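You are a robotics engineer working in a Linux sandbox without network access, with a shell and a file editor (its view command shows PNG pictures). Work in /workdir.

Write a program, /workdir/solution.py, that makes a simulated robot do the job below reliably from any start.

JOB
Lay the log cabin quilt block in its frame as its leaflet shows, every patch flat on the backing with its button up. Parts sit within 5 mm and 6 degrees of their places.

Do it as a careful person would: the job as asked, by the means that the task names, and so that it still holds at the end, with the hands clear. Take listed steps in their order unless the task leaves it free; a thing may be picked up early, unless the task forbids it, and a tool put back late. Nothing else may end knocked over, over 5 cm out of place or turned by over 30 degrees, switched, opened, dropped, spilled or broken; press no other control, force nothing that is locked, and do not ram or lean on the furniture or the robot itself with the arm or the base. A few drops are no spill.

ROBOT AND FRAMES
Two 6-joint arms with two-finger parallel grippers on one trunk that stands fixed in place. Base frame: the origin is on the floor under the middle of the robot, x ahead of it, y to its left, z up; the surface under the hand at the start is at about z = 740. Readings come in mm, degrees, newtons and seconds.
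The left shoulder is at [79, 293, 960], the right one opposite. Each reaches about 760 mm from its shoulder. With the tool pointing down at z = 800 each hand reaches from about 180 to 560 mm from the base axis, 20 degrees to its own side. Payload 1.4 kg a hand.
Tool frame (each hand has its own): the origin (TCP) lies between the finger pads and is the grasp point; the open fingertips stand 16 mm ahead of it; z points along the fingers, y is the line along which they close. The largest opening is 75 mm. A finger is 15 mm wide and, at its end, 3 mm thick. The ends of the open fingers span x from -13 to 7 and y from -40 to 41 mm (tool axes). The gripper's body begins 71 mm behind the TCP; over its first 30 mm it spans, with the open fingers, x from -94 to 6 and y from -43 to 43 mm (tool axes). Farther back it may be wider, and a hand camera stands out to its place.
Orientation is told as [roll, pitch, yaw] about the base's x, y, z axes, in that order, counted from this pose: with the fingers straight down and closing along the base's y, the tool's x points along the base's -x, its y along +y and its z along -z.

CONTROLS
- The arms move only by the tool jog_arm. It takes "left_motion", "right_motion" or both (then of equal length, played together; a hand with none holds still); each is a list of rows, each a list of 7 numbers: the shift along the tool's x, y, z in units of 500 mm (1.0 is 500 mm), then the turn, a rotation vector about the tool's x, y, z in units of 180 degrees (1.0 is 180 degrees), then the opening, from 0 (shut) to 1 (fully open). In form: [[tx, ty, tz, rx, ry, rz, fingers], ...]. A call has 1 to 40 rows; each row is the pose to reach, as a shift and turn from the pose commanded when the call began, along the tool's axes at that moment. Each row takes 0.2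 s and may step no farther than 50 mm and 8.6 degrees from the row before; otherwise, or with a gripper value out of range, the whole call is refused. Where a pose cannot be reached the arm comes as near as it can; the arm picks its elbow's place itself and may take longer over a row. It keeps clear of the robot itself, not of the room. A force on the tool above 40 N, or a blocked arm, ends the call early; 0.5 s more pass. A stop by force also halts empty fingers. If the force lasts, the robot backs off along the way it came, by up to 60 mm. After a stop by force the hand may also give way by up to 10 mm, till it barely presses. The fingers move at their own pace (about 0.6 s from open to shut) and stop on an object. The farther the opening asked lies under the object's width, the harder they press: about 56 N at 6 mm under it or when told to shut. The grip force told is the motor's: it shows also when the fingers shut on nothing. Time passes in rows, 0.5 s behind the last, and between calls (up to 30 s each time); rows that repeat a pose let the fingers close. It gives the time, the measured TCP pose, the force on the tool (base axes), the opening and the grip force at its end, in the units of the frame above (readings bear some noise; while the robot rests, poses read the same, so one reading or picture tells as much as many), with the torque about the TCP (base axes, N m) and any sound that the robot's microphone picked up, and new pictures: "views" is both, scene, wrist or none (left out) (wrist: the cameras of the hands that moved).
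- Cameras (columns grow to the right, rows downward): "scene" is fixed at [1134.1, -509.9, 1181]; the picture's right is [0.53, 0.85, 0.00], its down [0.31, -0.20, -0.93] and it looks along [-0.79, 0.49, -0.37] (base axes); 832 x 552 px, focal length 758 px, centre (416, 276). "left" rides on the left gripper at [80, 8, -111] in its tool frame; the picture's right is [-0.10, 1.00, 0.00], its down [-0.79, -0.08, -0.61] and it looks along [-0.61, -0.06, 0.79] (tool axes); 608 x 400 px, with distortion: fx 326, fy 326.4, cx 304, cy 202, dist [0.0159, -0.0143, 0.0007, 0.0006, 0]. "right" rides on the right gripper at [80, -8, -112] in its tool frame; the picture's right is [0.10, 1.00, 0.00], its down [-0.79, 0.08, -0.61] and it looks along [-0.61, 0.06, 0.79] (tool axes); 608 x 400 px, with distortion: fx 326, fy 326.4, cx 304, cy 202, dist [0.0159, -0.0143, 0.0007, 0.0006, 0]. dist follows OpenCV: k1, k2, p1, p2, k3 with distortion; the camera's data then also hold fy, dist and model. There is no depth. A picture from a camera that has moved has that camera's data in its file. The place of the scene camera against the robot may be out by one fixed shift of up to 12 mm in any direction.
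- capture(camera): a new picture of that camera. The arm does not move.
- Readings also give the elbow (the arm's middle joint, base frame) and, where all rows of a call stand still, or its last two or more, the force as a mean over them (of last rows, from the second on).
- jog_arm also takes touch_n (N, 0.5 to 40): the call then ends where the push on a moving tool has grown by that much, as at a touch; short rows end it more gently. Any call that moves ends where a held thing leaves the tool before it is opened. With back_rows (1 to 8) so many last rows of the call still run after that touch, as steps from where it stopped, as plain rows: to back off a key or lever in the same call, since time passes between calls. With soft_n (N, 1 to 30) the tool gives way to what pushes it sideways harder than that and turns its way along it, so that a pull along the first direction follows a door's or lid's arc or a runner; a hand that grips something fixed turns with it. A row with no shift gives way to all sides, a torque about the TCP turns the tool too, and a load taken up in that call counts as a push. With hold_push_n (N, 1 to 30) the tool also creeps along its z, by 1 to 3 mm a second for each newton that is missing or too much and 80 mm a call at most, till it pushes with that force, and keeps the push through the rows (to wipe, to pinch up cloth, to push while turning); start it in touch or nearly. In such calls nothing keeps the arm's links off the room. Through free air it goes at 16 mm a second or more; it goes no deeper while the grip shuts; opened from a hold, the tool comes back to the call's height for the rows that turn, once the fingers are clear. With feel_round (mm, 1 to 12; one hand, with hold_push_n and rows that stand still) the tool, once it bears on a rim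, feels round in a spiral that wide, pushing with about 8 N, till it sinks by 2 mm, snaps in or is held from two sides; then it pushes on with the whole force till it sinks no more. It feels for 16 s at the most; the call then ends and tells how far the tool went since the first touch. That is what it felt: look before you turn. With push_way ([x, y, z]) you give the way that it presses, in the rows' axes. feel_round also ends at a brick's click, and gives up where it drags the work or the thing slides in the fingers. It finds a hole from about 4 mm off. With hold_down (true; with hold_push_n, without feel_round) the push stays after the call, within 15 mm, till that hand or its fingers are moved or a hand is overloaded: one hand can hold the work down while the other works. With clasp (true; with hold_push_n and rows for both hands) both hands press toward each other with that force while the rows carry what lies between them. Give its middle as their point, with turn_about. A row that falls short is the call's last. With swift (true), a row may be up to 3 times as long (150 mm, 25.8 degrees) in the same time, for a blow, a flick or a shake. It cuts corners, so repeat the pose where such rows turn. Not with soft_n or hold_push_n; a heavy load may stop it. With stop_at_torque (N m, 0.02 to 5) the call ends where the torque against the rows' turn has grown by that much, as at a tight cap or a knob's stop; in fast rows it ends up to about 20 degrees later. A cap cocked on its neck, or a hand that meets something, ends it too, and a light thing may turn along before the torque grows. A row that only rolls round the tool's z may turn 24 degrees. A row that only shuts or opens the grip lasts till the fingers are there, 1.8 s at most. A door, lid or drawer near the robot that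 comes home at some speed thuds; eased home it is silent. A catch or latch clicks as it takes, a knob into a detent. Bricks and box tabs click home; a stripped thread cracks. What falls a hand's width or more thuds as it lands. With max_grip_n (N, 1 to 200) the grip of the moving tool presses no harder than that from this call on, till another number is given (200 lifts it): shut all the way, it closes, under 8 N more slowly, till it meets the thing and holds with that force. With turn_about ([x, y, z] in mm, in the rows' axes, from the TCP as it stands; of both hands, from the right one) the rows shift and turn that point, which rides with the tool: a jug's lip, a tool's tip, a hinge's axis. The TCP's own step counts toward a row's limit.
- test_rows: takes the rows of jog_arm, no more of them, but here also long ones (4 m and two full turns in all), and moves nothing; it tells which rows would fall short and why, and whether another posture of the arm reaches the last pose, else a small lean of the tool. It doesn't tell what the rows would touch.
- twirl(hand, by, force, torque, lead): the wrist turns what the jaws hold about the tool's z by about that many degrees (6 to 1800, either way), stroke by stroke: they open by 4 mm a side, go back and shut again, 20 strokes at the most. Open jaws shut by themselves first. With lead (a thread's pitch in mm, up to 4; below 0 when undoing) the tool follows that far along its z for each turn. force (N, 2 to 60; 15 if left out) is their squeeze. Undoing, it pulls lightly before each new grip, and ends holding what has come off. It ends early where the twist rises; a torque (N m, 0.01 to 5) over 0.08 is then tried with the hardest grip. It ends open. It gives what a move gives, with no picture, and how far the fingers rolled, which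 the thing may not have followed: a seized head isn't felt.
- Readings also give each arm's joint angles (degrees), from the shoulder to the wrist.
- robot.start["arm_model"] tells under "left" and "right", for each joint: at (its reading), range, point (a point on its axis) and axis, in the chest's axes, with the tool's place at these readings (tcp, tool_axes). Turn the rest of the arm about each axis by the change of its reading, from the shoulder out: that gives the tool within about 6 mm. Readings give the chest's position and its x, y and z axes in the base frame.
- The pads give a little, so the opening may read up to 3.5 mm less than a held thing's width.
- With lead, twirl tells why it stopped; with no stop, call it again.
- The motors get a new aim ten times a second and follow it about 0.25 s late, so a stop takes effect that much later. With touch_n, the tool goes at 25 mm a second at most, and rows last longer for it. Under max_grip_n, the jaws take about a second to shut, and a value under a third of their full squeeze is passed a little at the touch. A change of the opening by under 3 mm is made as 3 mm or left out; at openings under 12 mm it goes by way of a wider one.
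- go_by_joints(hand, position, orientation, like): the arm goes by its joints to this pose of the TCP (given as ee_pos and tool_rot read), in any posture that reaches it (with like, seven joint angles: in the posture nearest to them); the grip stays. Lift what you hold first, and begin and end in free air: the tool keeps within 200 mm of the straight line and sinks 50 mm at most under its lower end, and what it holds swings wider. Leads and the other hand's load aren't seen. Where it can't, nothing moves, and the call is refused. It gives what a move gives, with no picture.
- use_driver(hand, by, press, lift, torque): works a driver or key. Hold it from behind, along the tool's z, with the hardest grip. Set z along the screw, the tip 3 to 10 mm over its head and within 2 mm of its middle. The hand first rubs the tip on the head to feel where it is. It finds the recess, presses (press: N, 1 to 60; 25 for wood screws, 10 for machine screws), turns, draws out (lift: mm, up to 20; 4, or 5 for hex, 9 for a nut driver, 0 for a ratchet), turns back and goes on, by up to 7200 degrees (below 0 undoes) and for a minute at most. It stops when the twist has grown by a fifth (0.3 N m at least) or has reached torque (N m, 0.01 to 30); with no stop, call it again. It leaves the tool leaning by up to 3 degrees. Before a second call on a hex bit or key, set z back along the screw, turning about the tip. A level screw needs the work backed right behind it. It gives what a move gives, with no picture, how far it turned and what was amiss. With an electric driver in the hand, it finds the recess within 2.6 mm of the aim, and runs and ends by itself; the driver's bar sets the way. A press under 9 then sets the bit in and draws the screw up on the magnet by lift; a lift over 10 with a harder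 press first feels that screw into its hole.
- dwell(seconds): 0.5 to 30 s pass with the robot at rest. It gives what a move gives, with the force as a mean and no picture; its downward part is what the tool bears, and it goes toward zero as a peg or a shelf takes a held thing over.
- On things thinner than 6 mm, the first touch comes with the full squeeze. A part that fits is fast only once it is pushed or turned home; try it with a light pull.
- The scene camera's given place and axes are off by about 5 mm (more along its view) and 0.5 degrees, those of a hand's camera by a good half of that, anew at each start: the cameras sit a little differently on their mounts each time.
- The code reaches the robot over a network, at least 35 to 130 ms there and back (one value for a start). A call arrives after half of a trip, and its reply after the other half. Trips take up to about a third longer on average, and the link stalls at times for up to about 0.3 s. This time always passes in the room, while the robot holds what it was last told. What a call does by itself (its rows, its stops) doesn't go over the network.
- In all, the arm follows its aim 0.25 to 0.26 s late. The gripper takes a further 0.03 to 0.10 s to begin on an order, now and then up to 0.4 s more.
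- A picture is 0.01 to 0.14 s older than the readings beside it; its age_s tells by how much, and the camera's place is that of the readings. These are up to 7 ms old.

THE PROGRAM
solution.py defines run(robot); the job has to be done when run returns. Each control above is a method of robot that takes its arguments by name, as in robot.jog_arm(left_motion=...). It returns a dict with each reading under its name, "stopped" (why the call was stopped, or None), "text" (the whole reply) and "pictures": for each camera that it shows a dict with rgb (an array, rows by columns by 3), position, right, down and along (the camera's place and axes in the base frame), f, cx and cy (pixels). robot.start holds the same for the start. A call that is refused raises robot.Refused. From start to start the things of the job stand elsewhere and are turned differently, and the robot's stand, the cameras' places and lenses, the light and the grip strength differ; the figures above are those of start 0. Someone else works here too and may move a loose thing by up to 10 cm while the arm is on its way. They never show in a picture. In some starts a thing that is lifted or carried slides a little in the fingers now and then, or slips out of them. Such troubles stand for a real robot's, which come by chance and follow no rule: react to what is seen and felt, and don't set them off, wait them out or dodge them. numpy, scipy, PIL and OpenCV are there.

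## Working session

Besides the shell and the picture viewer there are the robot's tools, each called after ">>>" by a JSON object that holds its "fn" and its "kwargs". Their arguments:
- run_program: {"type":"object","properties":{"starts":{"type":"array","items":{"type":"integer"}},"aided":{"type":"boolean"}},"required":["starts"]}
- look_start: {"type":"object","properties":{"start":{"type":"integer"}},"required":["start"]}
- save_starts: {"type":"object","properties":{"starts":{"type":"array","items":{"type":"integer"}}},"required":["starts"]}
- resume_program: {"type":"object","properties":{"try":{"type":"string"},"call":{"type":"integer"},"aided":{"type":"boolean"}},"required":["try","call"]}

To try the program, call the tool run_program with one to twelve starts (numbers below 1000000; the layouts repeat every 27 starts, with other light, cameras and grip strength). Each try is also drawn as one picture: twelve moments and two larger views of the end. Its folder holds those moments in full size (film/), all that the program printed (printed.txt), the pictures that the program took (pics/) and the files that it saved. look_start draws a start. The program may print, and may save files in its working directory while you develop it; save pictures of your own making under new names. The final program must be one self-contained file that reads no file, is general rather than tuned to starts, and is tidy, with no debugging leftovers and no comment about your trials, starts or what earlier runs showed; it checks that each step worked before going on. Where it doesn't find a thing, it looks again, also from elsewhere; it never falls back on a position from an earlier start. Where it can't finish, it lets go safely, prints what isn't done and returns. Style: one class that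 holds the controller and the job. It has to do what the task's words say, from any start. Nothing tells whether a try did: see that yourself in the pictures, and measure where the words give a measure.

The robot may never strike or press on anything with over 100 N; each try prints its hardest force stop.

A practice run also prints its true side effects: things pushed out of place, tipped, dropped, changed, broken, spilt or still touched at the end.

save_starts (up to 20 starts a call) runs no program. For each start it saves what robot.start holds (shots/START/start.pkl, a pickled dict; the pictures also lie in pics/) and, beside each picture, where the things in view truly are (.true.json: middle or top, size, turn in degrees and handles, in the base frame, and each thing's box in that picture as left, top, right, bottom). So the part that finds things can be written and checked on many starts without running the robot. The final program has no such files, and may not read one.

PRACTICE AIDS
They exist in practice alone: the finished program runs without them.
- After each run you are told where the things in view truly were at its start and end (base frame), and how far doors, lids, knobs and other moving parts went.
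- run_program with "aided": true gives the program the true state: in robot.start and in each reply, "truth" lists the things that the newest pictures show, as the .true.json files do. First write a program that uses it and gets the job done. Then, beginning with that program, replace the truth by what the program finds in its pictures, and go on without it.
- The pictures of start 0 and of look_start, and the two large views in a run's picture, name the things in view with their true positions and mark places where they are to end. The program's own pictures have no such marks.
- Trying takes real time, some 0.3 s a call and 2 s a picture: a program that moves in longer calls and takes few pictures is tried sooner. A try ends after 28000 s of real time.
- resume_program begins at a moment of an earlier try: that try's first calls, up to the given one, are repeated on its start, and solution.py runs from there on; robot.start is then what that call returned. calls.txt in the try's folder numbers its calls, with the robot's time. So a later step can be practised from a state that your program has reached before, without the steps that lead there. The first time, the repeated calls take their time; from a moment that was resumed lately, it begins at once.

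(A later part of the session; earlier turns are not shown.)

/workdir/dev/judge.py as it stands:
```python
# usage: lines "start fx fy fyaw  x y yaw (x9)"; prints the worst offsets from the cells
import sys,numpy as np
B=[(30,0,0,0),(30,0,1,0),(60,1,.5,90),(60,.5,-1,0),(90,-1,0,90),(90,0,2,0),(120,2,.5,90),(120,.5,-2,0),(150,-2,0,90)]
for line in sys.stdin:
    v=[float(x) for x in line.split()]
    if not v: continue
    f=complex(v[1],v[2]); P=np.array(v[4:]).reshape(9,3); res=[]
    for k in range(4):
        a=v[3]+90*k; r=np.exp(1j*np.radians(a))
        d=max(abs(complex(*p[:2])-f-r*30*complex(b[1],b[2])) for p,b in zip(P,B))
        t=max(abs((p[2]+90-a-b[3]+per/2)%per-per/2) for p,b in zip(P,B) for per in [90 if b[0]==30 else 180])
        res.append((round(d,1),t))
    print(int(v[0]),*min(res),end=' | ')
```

View /workdir/runs/049_start5055/film.png

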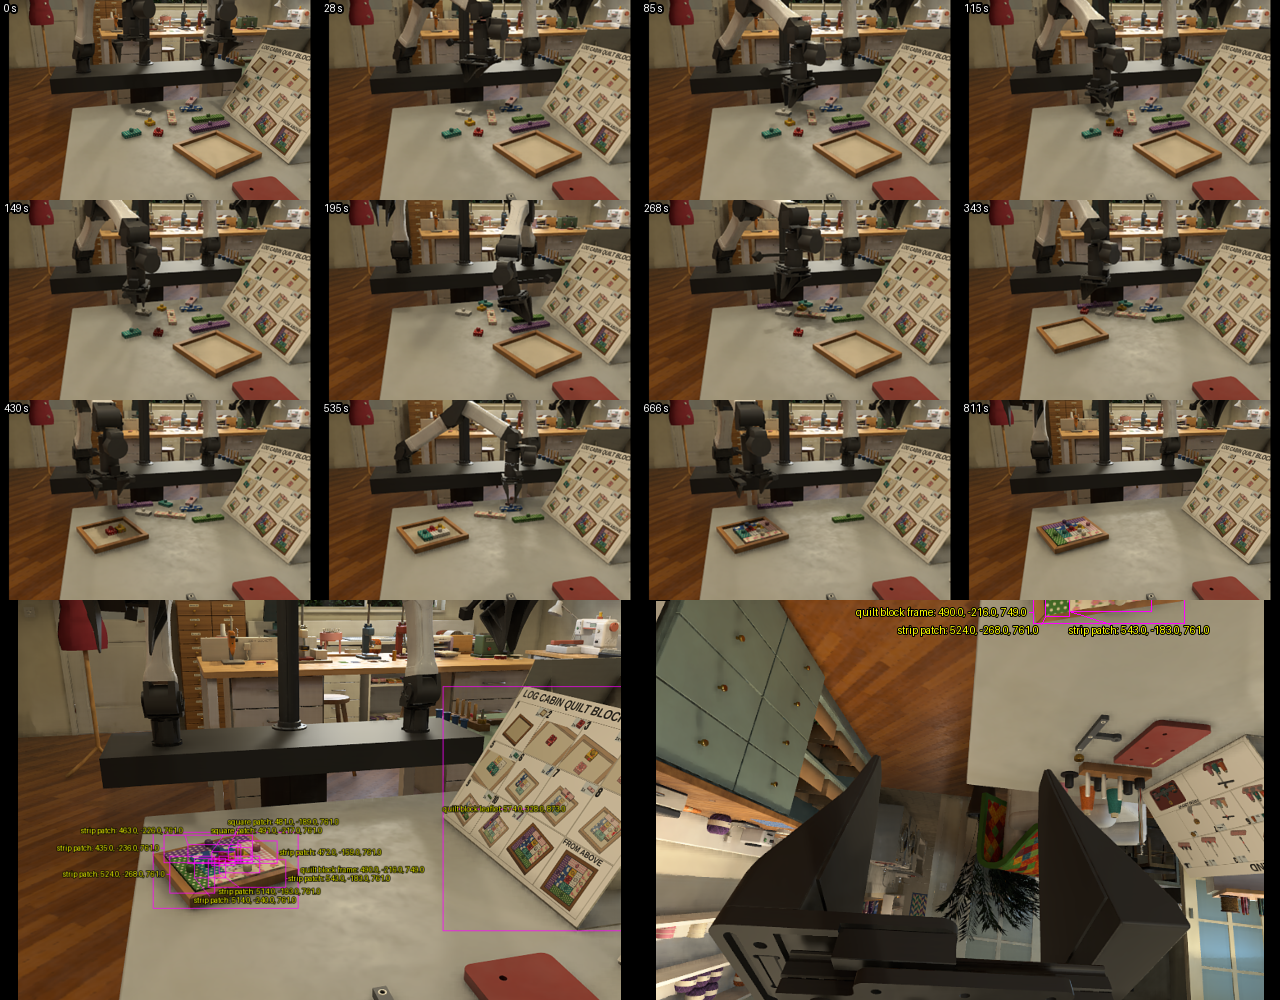

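>>> {"fn": "run_program", "kwargs": {"starts": [5059,5060,5061,5062,5063,5064,5065,5066,5067,5068,5069,5070]}}

```text
start 5059: the program ran to its end; ended at 700 s after 300 calls; force stops 0; side effects: none; picture: runs/050_start5059/film.png
truly, at the start (base frame, mm): quilt block frame middle [639.0, 107.0, 749.0], turned 90.0 degrees; square patch middle [431.0, 225.0, 753.0], turned 130.0 degrees; square patch middle [439.0, -154.0, 753.0], turned -95.0 degrees; strip patch middle [391.0, 105.0, 753.0], turned 10.0 degrees; strip patch middle [280.0, 128.0, 753.0], turned -25.0 degrees; strip patch middle [303.0, -146.0, 753.0], turned 172.0 degrees; strip patch middle [556.0, -79.0, 753.0], turned 67.0 degrees; strip patch middle [310.0, 3.0, 753.0], turned -128.0 degrees; strip patch middle [237.0, 328.0, 753.0], turned -171.0 degrees; strip patch middle [459.0, 73.0, 753.0], turned -166.0 degrees; quilt block leaflet middle [532.0, 373.0, 873.0], turned 0.0 degrees
truly, at the end (base frame, mm): quilt block frame middle [351.0, 66.0, 749.0], turned 91.0 degrees; square patch middle [351.0, 66.0, 761.0], turned 90.0 degrees; square patch middle [351.0, 96.0, 761.0], turned -90.0 degrees; strip patch middle [380.0, 81.0, 761.0], turned 0.0 degrees; strip patch middle [366.0, 37.0, 761.0], turned -90.0 degrees; strip patch middle [322.0, 66.0, 761.0], turned -180.0 degrees; strip patch middle [351.0, 126.0, 761.0], turned 90.0 degrees; strip patch middle [411.0, 82.0, 761.0], turned 0.0 degrees; strip patch middle [367.0, 7.0, 761.0], turned -90.0 degrees; strip patch middle [291.0, 65.0, 761.0], turned 0.0 degrees; quilt block leaflet middle [532.0, 373.0, 873.0], turned 0.0 degrees
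Trying again: the teal patch was not where expected.
The block is laid.

start 5060: the program ran to its end; ended at 640 s after 268 calls; force stops 0; side effects: none; picture: runs/050_start5060/film.png
truly, at the start (base frame, mm): quilt block frame middle [709.0, -20.0, 749.0], turned 111.0 degrees; square patch middle [683.0, 152.0, 753.0], turned 153.0 degrees; square patch middle [304.0, -172.0, 753.0], turned -132.0 degrees; strip patch middle [344.0, -33.0, 753.0], turned -127.0 degrees; strip patch middle [416.0, -187.0, 753.0], turned 89.0 degrees; strip patch middle [325.0, 62.0, 753.0], turned 65.0 degrees; strip patch middle [515.0, 19.0, 753.0], turned -64.0 degrees; strip patch middle [428.0, 3.0, 753.0], turned -3.0 degrees; strip patch middle [319.0, 197.0, 753.0], turned -33.0 degrees; strip patch middle [472.0, 113.0, 753.0], turned -96.0 degrees; quilt block leaflet middle [629.0, 294.0, 873.0], turned 3.0 degrees
truly, at the end (base frame, mm): quilt block frame middle [478.0, -180.0, 749.0], turned 124.0 degrees; square patch middle [478.0, -179.0, 761.0], turned 124.0 degrees; square patch middle [461.0, -155.0, 761.0], turned 124.0 degrees; strip patch middle [494.0, -150.0, 761.0], turned -146.0 degrees; strip patch middle [507.0, -195.0, 761.0], turned -56.0 degrees; strip patch middle [453.0, -196.0, 761.0], turned 34.0 degrees; strip patch middle [445.0, -130.0, 761.0], turned 124.0 degrees; strip patch middle [519.0, -133.0, 761.0], turned 34.0 degrees; strip patch middle [524.0, -220.0, 761.0], turned -56.0 degrees; strip patch middle [428.0, -213.0, 761.0], turned -146.0 degrees; quilt block leaflet middle [629.0, 294.0, 873.0], turned 3.0 degrees
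Trying again: the red patch is out of this grip's reach.
The block is laid.

start 5061: the simulator could not run this start; take another

start 5062: the program ran to its end; ended at 676 s after 278 calls; force stops 0; side effects: none; picture: runs/050_start5062/film.png
truly, at the start (base frame, mm): quilt block frame middle [665.0, -5.0, 749.0], turned -15.0 degrees; square patch middle [503.0, -195.0, 753.0], turned 141.0 degrees; square patch middle [419.0, -100.0, 753.0], turned 65.0 degrees; strip patch middle [636.0, -190.0, 753.0], turned 116.0 degrees; strip patch middle [338.0, 173.0, 753.0], turned -174.0 degrees; strip patch middle [289.0, -9.0, 753.0], turned 167.0 degrees; strip patch middle [284.0, -178.0, 753.0], turned 59.0 degrees; strip patch middle [270.0, 206.0, 753.0], turned -176.0 degrees; strip patch middle [417.0, 18.0, 753.0], turned -31.0 degrees; strip patch middle [502.0, -10.0, 753.0], turned 5.0 degrees; quilt block leaflet middle [594.0, 271.0, 873.0], turned -1.0 degrees
truly, at the end (base frame, mm): quilt block frame middle [429.0, -32.0, 749.0], turned -11.0 degrees; square patch middle [429.0, -32.0, 761.0], turned -11.0 degrees; square patch middle [400.0, -26.0, 761.0], turned -101.0 degrees; strip patch middle [419.0, 0.0, 761.0], turned -101.0 degrees; strip patch middle [461.0, -23.0, 761.0], turned 169.0 degrees; strip patch middle [423.0, -61.0, 761.0], turned 79.0 degrees; strip patch middle [370.0, -20.0, 761.0], turned -11.0 degrees; strip patch middle [425.0, 30.0, 761.0], turned -101.0 degrees; strip patch middle [491.0, -28.0, 761.0], turned -11.0 degrees; strip patch middle [417.0, -91.0, 761.0], turned 79.0 degrees; quilt block leaflet middle [594.0, 271.0, 873.0], turned -1.0 degrees
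The block is laid.

start 5063: the program ran to its end; ended at 693 s after 310 calls; force stops 0; side effects: none; picture: runs/050_start5063/film.png
truly, at the start (base frame, mm): quilt block frame middle [747.0, -150.0, 749.0], turned -63.0 degrees; square patch middle [531.0, -172.0, 753.0], turned -15.0 degrees; square patch middle [423.0, -121.0, 753.0], turned -49.0 degrees; strip patch middle [309.0, -32.0, 753.0], turned -104.0 degrees; strip patch middle [495.0, -265.0, 753.0], turned -21.0 degrees; strip patch middle [399.0, -29.0, 753.0], turned -4.0 degrees; strip patch middle [365.0, -250.0, 753.0], turned -27.0 degrees; strip patch middle [625.0, -349.0, 753.0], turned 82.0 degrees; strip patch middle [513.0, -76.0, 753.0], turned -6.0 degrees; strip patch middle [574.0, -45.0, 753.0], turned -2.0 degrees
truly, at the end (base frame, mm): quilt block frame middle [438.0, -266.0, 749.0], turned -60.0 degrees; square patch middle [438.0, -265.0, 761.0], turned 29.0 degrees; square patch middle [424.0, -240.0, 761.0], turned 29.0 degrees; strip patch middle [457.0, -238.0, 761.0], turned -151.0 degrees; strip patch middle [466.0, -284.0, 761.0], turned -61.0 degrees; strip patch middle [413.0, -280.0, 761.0], turned 29.0 degrees; strip patch middle [410.0, -213.0, 761.0], turned -61.0 degrees; strip patch middle [483.0, -223.0, 761.0], turned -151.0 degrees; strip patch middle [482.0, -310.0, 761.0], turned 120.0 degrees; strip patch middle [387.0, -295.0, 761.0], turned -151.0 degrees; quilt block leaflet middle [657.0, 158.0, 873.0], turned 3.0 degrees
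Trying again: the frame is out of this grip's reach.
The block is laid.

start 5064: the program ran to its end; ended at 671 s after 267 calls; force stops 0; side effects: none; picture: runs/050_start5064/film.png
truly, at the start (base frame, mm): quilt block frame middle [578.0, -105.0, 749.0], turned 99.0 degrees; square patch middle [547.0, 31.0, 753.0], turned 164.0 degrees; square patch middle [465.0, 105.0, 753.0], turned 123.0 degrees; strip patch middle [180.0, 152.0, 753.0], turned -123.0 degrees; strip patch middle [284.0, -123.0, 753.0], turned 162.0 degrees; strip patch middle [199.0, 23.0, 753.0], turned -137.0 degrees; strip patch middle [370.0, -99.0, 753.0], turned 26.0 degrees; strip patch middle [294.0, -14.0, 753.0], turned 1.0 degrees; strip patch middle [343.0, 64.0, 753.0], turned 1.0 degrees; strip patch middle [339.0, -208.0, 753.0], turned -83.0 degrees; quilt block leaflet middle [491.0, 270.0, 873.0], turned 1.0 degrees
truly, at the end (base frame, mm): quilt block frame middle [517.0, -244.0, 749.0], turned 98.0 degrees; square patch middle [517.0, -244.0, 761.0], turned -82.0 degrees; square patch middle [513.0, -215.0, 761.0], turned -172.0 degrees; strip patch middle [544.0, -225.0, 761.0], turned -172.0 degrees; strip patch middle [536.0, -271.0, 761.0], turned 98.0 degrees; strip patch middle [488.0, -248.0, 761.0], turned -172.0 degrees; strip patch middle [509.0, -184.0, 761.0], turned -82.0 degrees; strip patch middle [574.0, -220.0, 761.0], turned -172.0 degrees; strip patch middle [541.0, -301.0, 761.0], turned 98.0 degrees; strip patch middle [458.0, -252.0, 761.0], turned -171.0 degrees; quilt block leaflet middle [491.0, 270.0, 873.0], turned 1.0 degrees
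The block is laid.

start 5065: the program ran to its end; ended at 663 s after 277 calls; force stops 0; side effects: none; picture: runs/050_start5065/film.png
truly, at the start (base frame, mm): quilt block frame middle [619.0, 32.0, 749.0], turned -1.0 degrees; square patch middle [541.0, 157.0, 753.0], turned -180.0 degrees; square patch middle [203.0, 79.0, 753.0], turned 6.0 degrees; strip patch middle [264.0, -48.0, 753.0], turned -36.0 degrees; strip patch middle [624.0, -177.0, 753.0], turned 77.0 degrees; strip patch middle [244.0, 178.0, 753.0], turned -162.0 degrees; strip patch middle [437.0, -111.0, 753.0], turned 95.0 degrees; strip patch middle [270.0, -148.0, 753.0], turned -127.0 degrees; strip patch middle [360.0, 152.0, 753.0], turned -122.0 degrees; strip patch middle [418.0, 21.0, 753.0], turned -32.0 degrees; quilt block leaflet middle [560.0, 311.0, 873.0], turned -1.0 degrees
truly, at the end (base frame, mm): quilt block frame middle [410.0, -231.0, 749.0], turned -1.0 degrees; square patch middle [410.0, -232.0, 761.0], turned -1.0 degrees; square patch middle [411.0, -202.0, 761.0], turned 89.0 degrees; strip patch middle [440.0, -217.0, 761.0], turned -1.0 degrees; strip patch middle [424.0, -261.0, 761.0], turned 89.0 degrees; strip patch middle [381.0, -230.0, 761.0], turned 179.0 degrees; strip patch middle [412.0, -171.0, 761.0], turned 89.0 degrees; strip patch middle [470.0, -217.0, 761.0], turned 178.0 degrees; strip patch middle [424.0, -291.0, 761.0], turned 89.0 degrees; strip patch middle [350.0, -230.0, 761.0], turned 179.0 degrees; quilt block leaflet middle [560.0, 311.0, 873.0], turned -1.0 degrees
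The block is laid.

start 5066: the program ran to its end; ended at 669 s after 271 calls; force stops 0; side effects: none; picture: runs/050_start5066/film.png
truly, at the start (base frame, mm): quilt block frame middle [710.0, -121.0, 749.0], turned 176.0 degrees; square patch middle [415.0, 24.0, 753.0], turned 101.0 degrees; square patch middle [304.0, 56.0, 753.0], turned 118.0 degrees; strip patch middle [369.0, -190.0, 753.0], turned -96.0 degrees; strip patch middle [602.0, 63.0, 753.0], turned 81.0 degrees; strip patch middle [476.0, -193.0, 753.0], turned -133.0 degrees; strip patch middle [453.0, -66.0, 753.0], turned 1.0 degrees; strip patch middle [241.0, -55.0, 753.0], turned -9.0 degrees; strip patch middle [410.0, 128.0, 753.0], turned 70.0 degrees; strip patch middle [521.0, 43.0, 753.0], turned 11.0 degrees; quilt block leaflet middle [528.0, 281.0, 873.0], turned -1.0 degrees
truly, at the end (base frame, mm): quilt block frame middle [500.0, -252.0, 749.0], turned 175.0 degrees; square patch middle [500.0, -251.0, 761.0], turned 85.0 degrees; square patch middle [471.0, -249.0, 761.0], turned 85.0 degrees; strip patch middle [488.0, -221.0, 761.0], turned -95.0 degrees; strip patch middle [531.0, -239.0, 761.0], turned 175.0 degrees; strip patch middle [497.0, -281.0, 761.0], turned -95.0 degrees; strip patch middle [440.0, -246.0, 761.0], turned -5.0 degrees; strip patch middle [490.0, -190.0, 761.0], turned 85.0 degrees; strip patch middle [561.0, -241.0, 761.0], turned -4.0 degrees; strip patch middle [496.0, -311.0, 761.0], turned 85.0 degrees; quilt block leaflet middle [528.0, 281.0, 873.0], turned -1.0 degrees
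Trying again: the blue patch was not where expected.
The block is laid.

start 5067: the program ran to its end; ended at 669 s after 277 calls; force stops 0; side effects: none; picture: runs/050_start5067/film.png
truly, at the start (base frame, mm): quilt block frame middle [691.0, 74.0, 749.0], turned -151.0 degrees; square patch middle [563.0, -188.0, 753.0], turned -11.0 degrees; square patch middle [532.0, -94.0, 753.0], turned -78.0 degrees; strip patch middle [282.0, -147.0, 753.0], turned -36.0 degrees; strip patch middle [321.0, 176.0, 753.0], turned -4.0 degrees; strip patch middle [516.0, 70.0, 753.0], turned -1.0 degrees; strip patch middle [371.0, -191.0, 753.0], turned 157.0 degrees; strip patch middle [428.0, 62.0, 753.0], turned 135.0 degrees; strip patch middle [483.0, 168.0, 753.0], turned -80.0 degrees; strip patch middle [272.0, 144.0, 753.0], turned -1.0 degrees; quilt block leaflet middle [545.0, 324.0, 873.0], turned 0.0 degrees
truly, at the end (base frame, mm): quilt block frame middle [377.0, 9.0, 749.0], turned -146.0 degrees; square patch middle [377.0, 9.0, 761.0], turned 34.0 degrees; square patch middle [361.0, 34.0, 761.0], turned 124.0 degrees; strip patch middle [393.0, 38.0, 761.0], turned -146.0 degrees; strip patch middle [406.0, -7.0, 761.0], turned 124.0 degrees; strip patch middle [353.0, -7.0, 761.0], turned -146.0 degrees; strip patch middle [344.0, 59.0, 761.0], turned -56.0 degrees; strip patch middle [419.0, 56.0, 761.0], turned -146.0 degrees; strip patch middle [423.0, -32.0, 761.0], turned 124.0 degrees; strip patch middle [328.0, -25.0, 761.0], turned 34.0 degrees; quilt block leaflet middle [545.0, 324.0, 873.0], turned 0.0 degrees
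Trying again: the fingers missed the blue patch.
The block is laid.

start 5068: the program ran to its end; ended at 646 s after 273 calls; force stops 0; side effects: none; picture: runs/050_start5068/film.png
truly, at the start (base frame, mm): quilt block frame middle [678.0, 122.0, 749.0], turned -94.0 degrees; square patch middle [285.0, -126.0, 753.0], turned 80.0 degrees; square patch middle [457.0, 60.0, 753.0], turned -176.0 degrees; strip patch middle [338.0, 38.0, 753.0], turned -94.0 degrees; strip patch middle [336.0, 165.0, 753.0], turned -8.0 degrees; strip patch middle [257.0, 257.0, 753.0], turned 1.0 degrees; strip patch middle [259.0, 9.0, 753.0], turned -159.0 degrees; strip patch middle [434.0, -53.0, 753.0], turned -161.0 degrees; strip patch middle [403.0, 157.0, 753.0], turned -18.0 degrees; strip patch middle [584.0, -140.0, 753.0], turned 176.0 degrees; quilt block leaflet middle [557.0, 373.0, 873.0], turned -1.0 degrees
truly, at the end (base frame, mm): quilt block frame middle [439.0, -164.0, 749.0], turned -109.0 degrees; square patch middle [438.0, -163.0, 761.0], turned -19.0 degrees; square patch middle [411.0, -154.0, 761.0], turned 161.0 degrees; strip patch middle [434.0, -130.0, 761.0], turned -109.0 degrees; strip patch middle [471.0, -159.0, 761.0], turned -19.0 degrees; strip patch middle [429.0, -191.0, 761.0], turned 71.0 degrees; strip patch middle [382.0, -143.0, 761.0], turned 161.0 degrees; strip patch middle [443.0, -102.0, 761.0], turned -109.0 degrees; strip patch middle [500.0, -168.0, 761.0], turned -19.0 degrees; strip patch middle [419.0, -220.0, 761.0], turned -108.0 degrees; quilt block leaflet middle [557.0, 373.0, 873.0], turned -1.0 degrees
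Trying again: the yellow patch is out of this grip's reach.
The block is laid.

start 5069: the program ran to its end; ended at 656 s after 284 calls; force stops 0; side effects: none; picture: runs/050_start5069/film.png
truly, at the start (base frame, mm): quilt block frame middle [691.0, -58.0, 749.0], turned 84.0 degrees; square patch middle [303.0, -232.0, 753.0], turned 60.0 degrees; square patch middle [251.0, 183.0, 753.0], turned -45.0 degrees; strip patch middle [358.0, -96.0, 753.0], turned -79.0 degrees; strip patch middle [353.0, 77.0, 753.0], turned -103.0 degrees; strip patch middle [489.0, 38.0, 753.0], turned -30.0 degrees; strip patch middle [512.0, -85.0, 753.0], turned 3.0 degrees; strip patch middle [490.0, -222.0, 753.0], turned 165.0 degrees; strip patch middle [420.0, 57.0, 753.0], turned -2.0 degrees; strip patch middle [245.0, -9.0, 753.0], turned -5.0 degrees; quilt block leaflet middle [533.0, 277.0, 873.0], turned -1.0 degrees
truly, at the end (base frame, mm): quilt block frame middle [431.0, -268.0, 749.0], turned 70.0 degrees; square patch middle [431.0, -267.0, 761.0], turned 71.0 degrees; square patch middle [441.0, -239.0, 761.0], turned -19.0 degrees; strip patch middle [464.0, -263.0, 761.0], turned 161.0 degrees; strip patch middle [435.0, -300.0, 761.0], turned -109.0 degrees; strip patch middle [403.0, -258.0, 761.0], turned -19.0 degrees; strip patch middle [451.0, -211.0, 761.0], turned 71.0 degrees; strip patch middle [492.0, -274.0, 761.0], turned -20.0 degrees; strip patch middle [425.0, -330.0, 761.0], turned -109.0 degrees; strip patch middle [374.0, -248.0, 761.0], turned -19.0 degrees; quilt block leaflet middle [533.0, 277.0, 873.0], turned -1.0 degrees
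Trying again: the yellow patch is out of this grip's reach.
The block is laid.

start 5070: the program ran to its end; ended at 692 s after 309 calls; force stops 0; side effects: none; picture: runs/050_start5070/film.png
truly, at the start (base frame, mm): quilt block frame middle [698.0, -84.0, 749.0], turned 78.0 degrees; square patch middle [597.0, 86.0, 753.0], turned -180.0 degrees; square patch middle [426.0, 113.0, 753.0], turned -102.0 degrees; strip patch middle [494.0, -200.0, 753.0], turned 148.0 degrees; strip patch middle [299.0, -12.0, 753.0], turned 112.0 degrees; strip patch middle [360.0, -130.0, 753.0], turned -67.0 degrees; strip patch middle [436.0, 10.0, 753.0], turned 38.0 degrees; strip patch middle [407.0, -300.0, 753.0], turned 73.0 degrees; strip patch middle [277.0, 144.0, 753.0], turned -26.0 degrees; strip patch middle [520.0, -44.0, 753.0], turned 10.0 degrees; quilt block leaflet middle [545.0, 274.0, 873.0], turned 0.0 degrees
truly, at the end (base frame, mm): quilt block frame middle [347.0, -159.0, 749.0], turned 78.0 degrees; square patch middle [347.0, -159.0, 761.0], turned -102.0 degrees; square patch middle [318.0, -152.0, 761.0], turned -102.0 degrees; strip patch middle [339.0, -127.0, 761.0], turned 78.0 degrees; strip patch middle [379.0, -150.0, 761.0], turned -12.0 degrees; strip patch middle [340.0, -187.0, 761.0], turned 78.0 degrees; strip patch middle [288.0, -145.0, 761.0], turned 168.0 degrees; strip patch middle [345.0, -97.0, 761.0], turned 78.0 degrees; strip patch middle [409.0, -156.0, 761.0], turned -12.0 degrees; strip patch middle [334.0, -217.0, 761.0], turned 78.0 degrees; quilt block leaflet middle [545.0, 274.0, 873.0], turned 0.0 degrees
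The block is laid.
```

```bash
cd /workdir && cat > dev/j50.txt <<'E'
5059 351 66 91 351 66 90 351 96 -90 380 81 0 366 37 -90 322 66 -180 351 126 90 411 82 0 367 7 -90 291 65 0
5060 478 -180 124 478 -179 124 461 -155 124 494 -150 -146 507 -195 -56 453 -196 34 445 -130 124 519 -133 34 524 -220 -56 428 -213 -146
5062 429 -32 -11 429 -32 -11 400 -26 -101 419 0 -101 461 -23 169 423 -61 79 370 -20 -11 425 30 -101 491 -28 -11 417 -91 79
5063 438 -266 -60 438 -265 29 424 -240 29 457 -238 -151 466 -284 -61 413 -280 29 410 -213 -61 483 -223 -151 482 -310 120 387 -295 -151
5064 517 -244 98 517 -244 -82 513 -215 -172 544 -225 -172 536 -271 98 488 -248 -172 509 -184 -82 574 -220 -172 541 -301 98 458 -252 -171
5065 410 -231 -1 410 -232 -1 411 -202 89 440 -217 -1 424 -261 89 381 -230 179 412 -171 89 470 -217 178 424 -291 89 350 -230 179
5066 500 -252 175 500 -251 85 471 -249 85 488 -221 -95 531 -239 175 497 -281 -95 440 -246 -5 490 -190 85 561 -241 -4 496 -311 85
5067 377 9 -146 377 9 34 361 34 124 393 38 -146 406 -7 124 353 -7 -146 344 59 -56 419 56 -146 423 -32 124 328 -25 34
5068 439 -164 -109 438 -163 -19 411 -154 161 434 -130 -109 471 -159 -19 429 -191 71 382 -143 161 443 -102 -109 500 -168 -19 419 -220 -108
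5069 431 -268 70 431 -267 71 441 -239 -19 464 -263 161 435 -300 -109 403 -258 -19 451 -211 71 492 -274 -20 425 -330 -109 374 -248 -19
5070 347 -159 78 347 -159 -102 318 -152 -102 339 -127 78 379 -150 -12 340 -187 78 288 -145 168 345 -97 78 409 -156 -12 334 -217 78
E
python dev/judge.py < dev/j50.txt; echo; md5sum solution.py dev/solution_049.py; grep -nE "^class |open\(|pickle|truth|print\(" solution.py | cut -c1-150
```

```text
5059 1.1 1.0 | 5060 1.5 0.0 | 5062 1.0 0.0 | 5063 2.3 1.0 | 5064 0.9 1.0 | 5065 1.1 1.0 | 5066 1.5 1.0 | 5067 1.2 0.0 | 5068 1.5 1.0 | 5069 1.3 1.0 | 5070 1.6 0.0 | 
a42123efafe0f5750b0458e5f6c9991f  solution.py
a42123efafe0f5750b0458e5f6c9991f  dev/solution_049.py
177:class QuiltLayer:
511:            outline = np.int32(self.footprint(patch, patch.in_frame) + half)
741:        inside, outside = (np.concatenate([self.footprint(item.thing, pose(item)) for item in anchors]) @ (1, 1j)
867:        self.paint(self.bare, self.footprint(thing, margin=22), 1)
878:    def footprint(self, thing, pose=None, margin=0.0):
1252:                self.paint(free, self.footprint(other, margin=6), 0)
1255:            outline = self.footprint(patch, planar(yaw=yaw), 12 - self.daring / 4) / MAP_CELL
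1305:        return np.vstack([self.footprint(self.frame, pose, margin) for pose in (self.frame.pose, place)])
1312:        return [patch for patch in loose if self.overlap(self.footprint(patch), ahead)]
1317:        table = self.paint(self.open_table(), self.footprint(self.frame, margin=12), 1)
1625:            self.set_aside(patch, self.frame.pose, self.footprint(self.frame, margin=10))
1650:                print(f"Trying again: {trouble}.")
1660:                print(f"Not done: {trouble}.")
1667:            print("The block is laid.")
1670:            print(f"Not done: {trouble}. Not in place when last seen: {missing or 'no patch'}.")
```

View /workdir/runs/050_start5064/film.png

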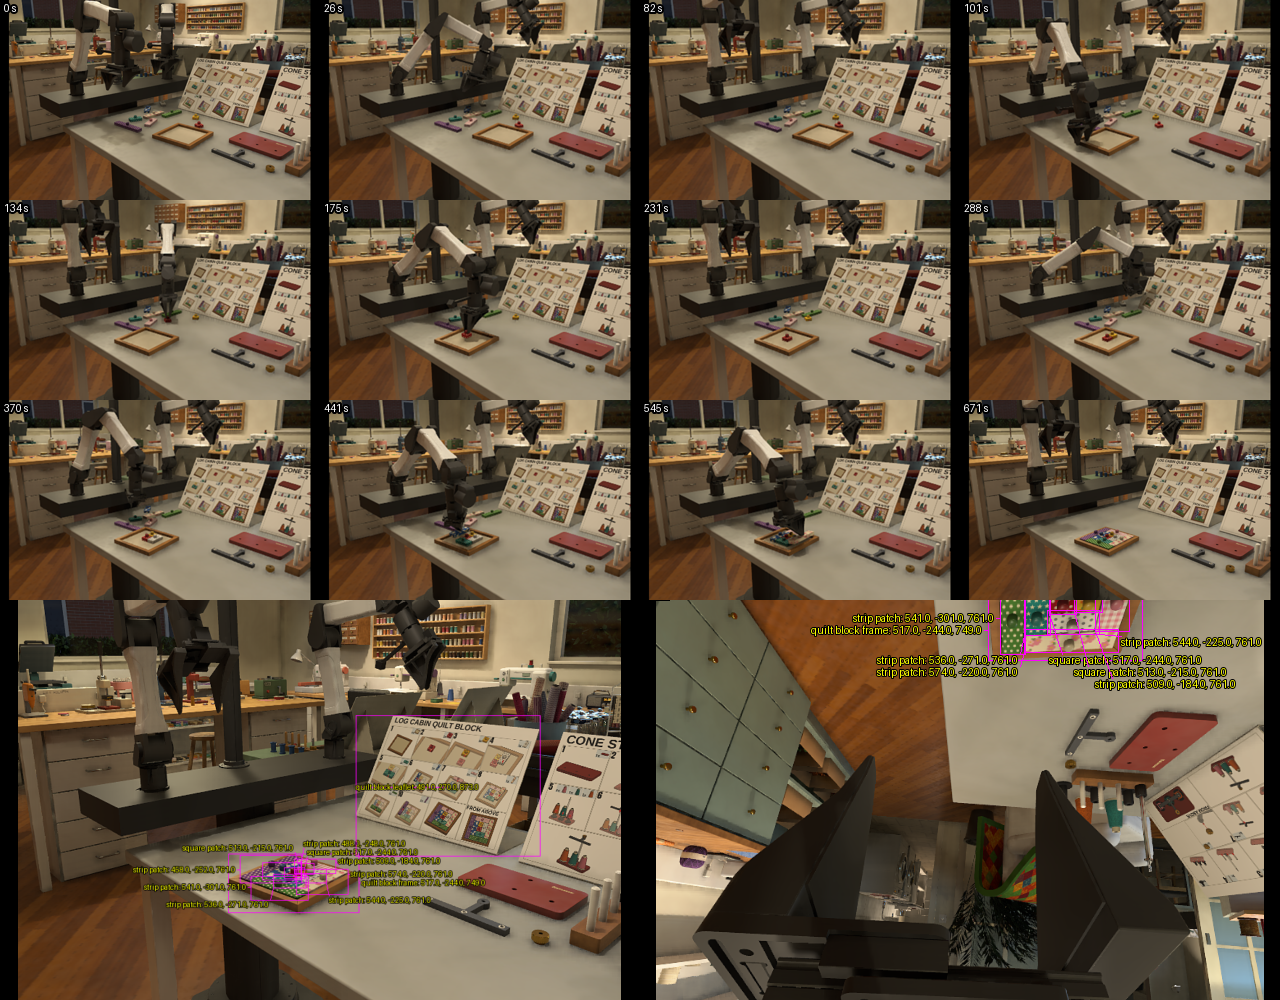

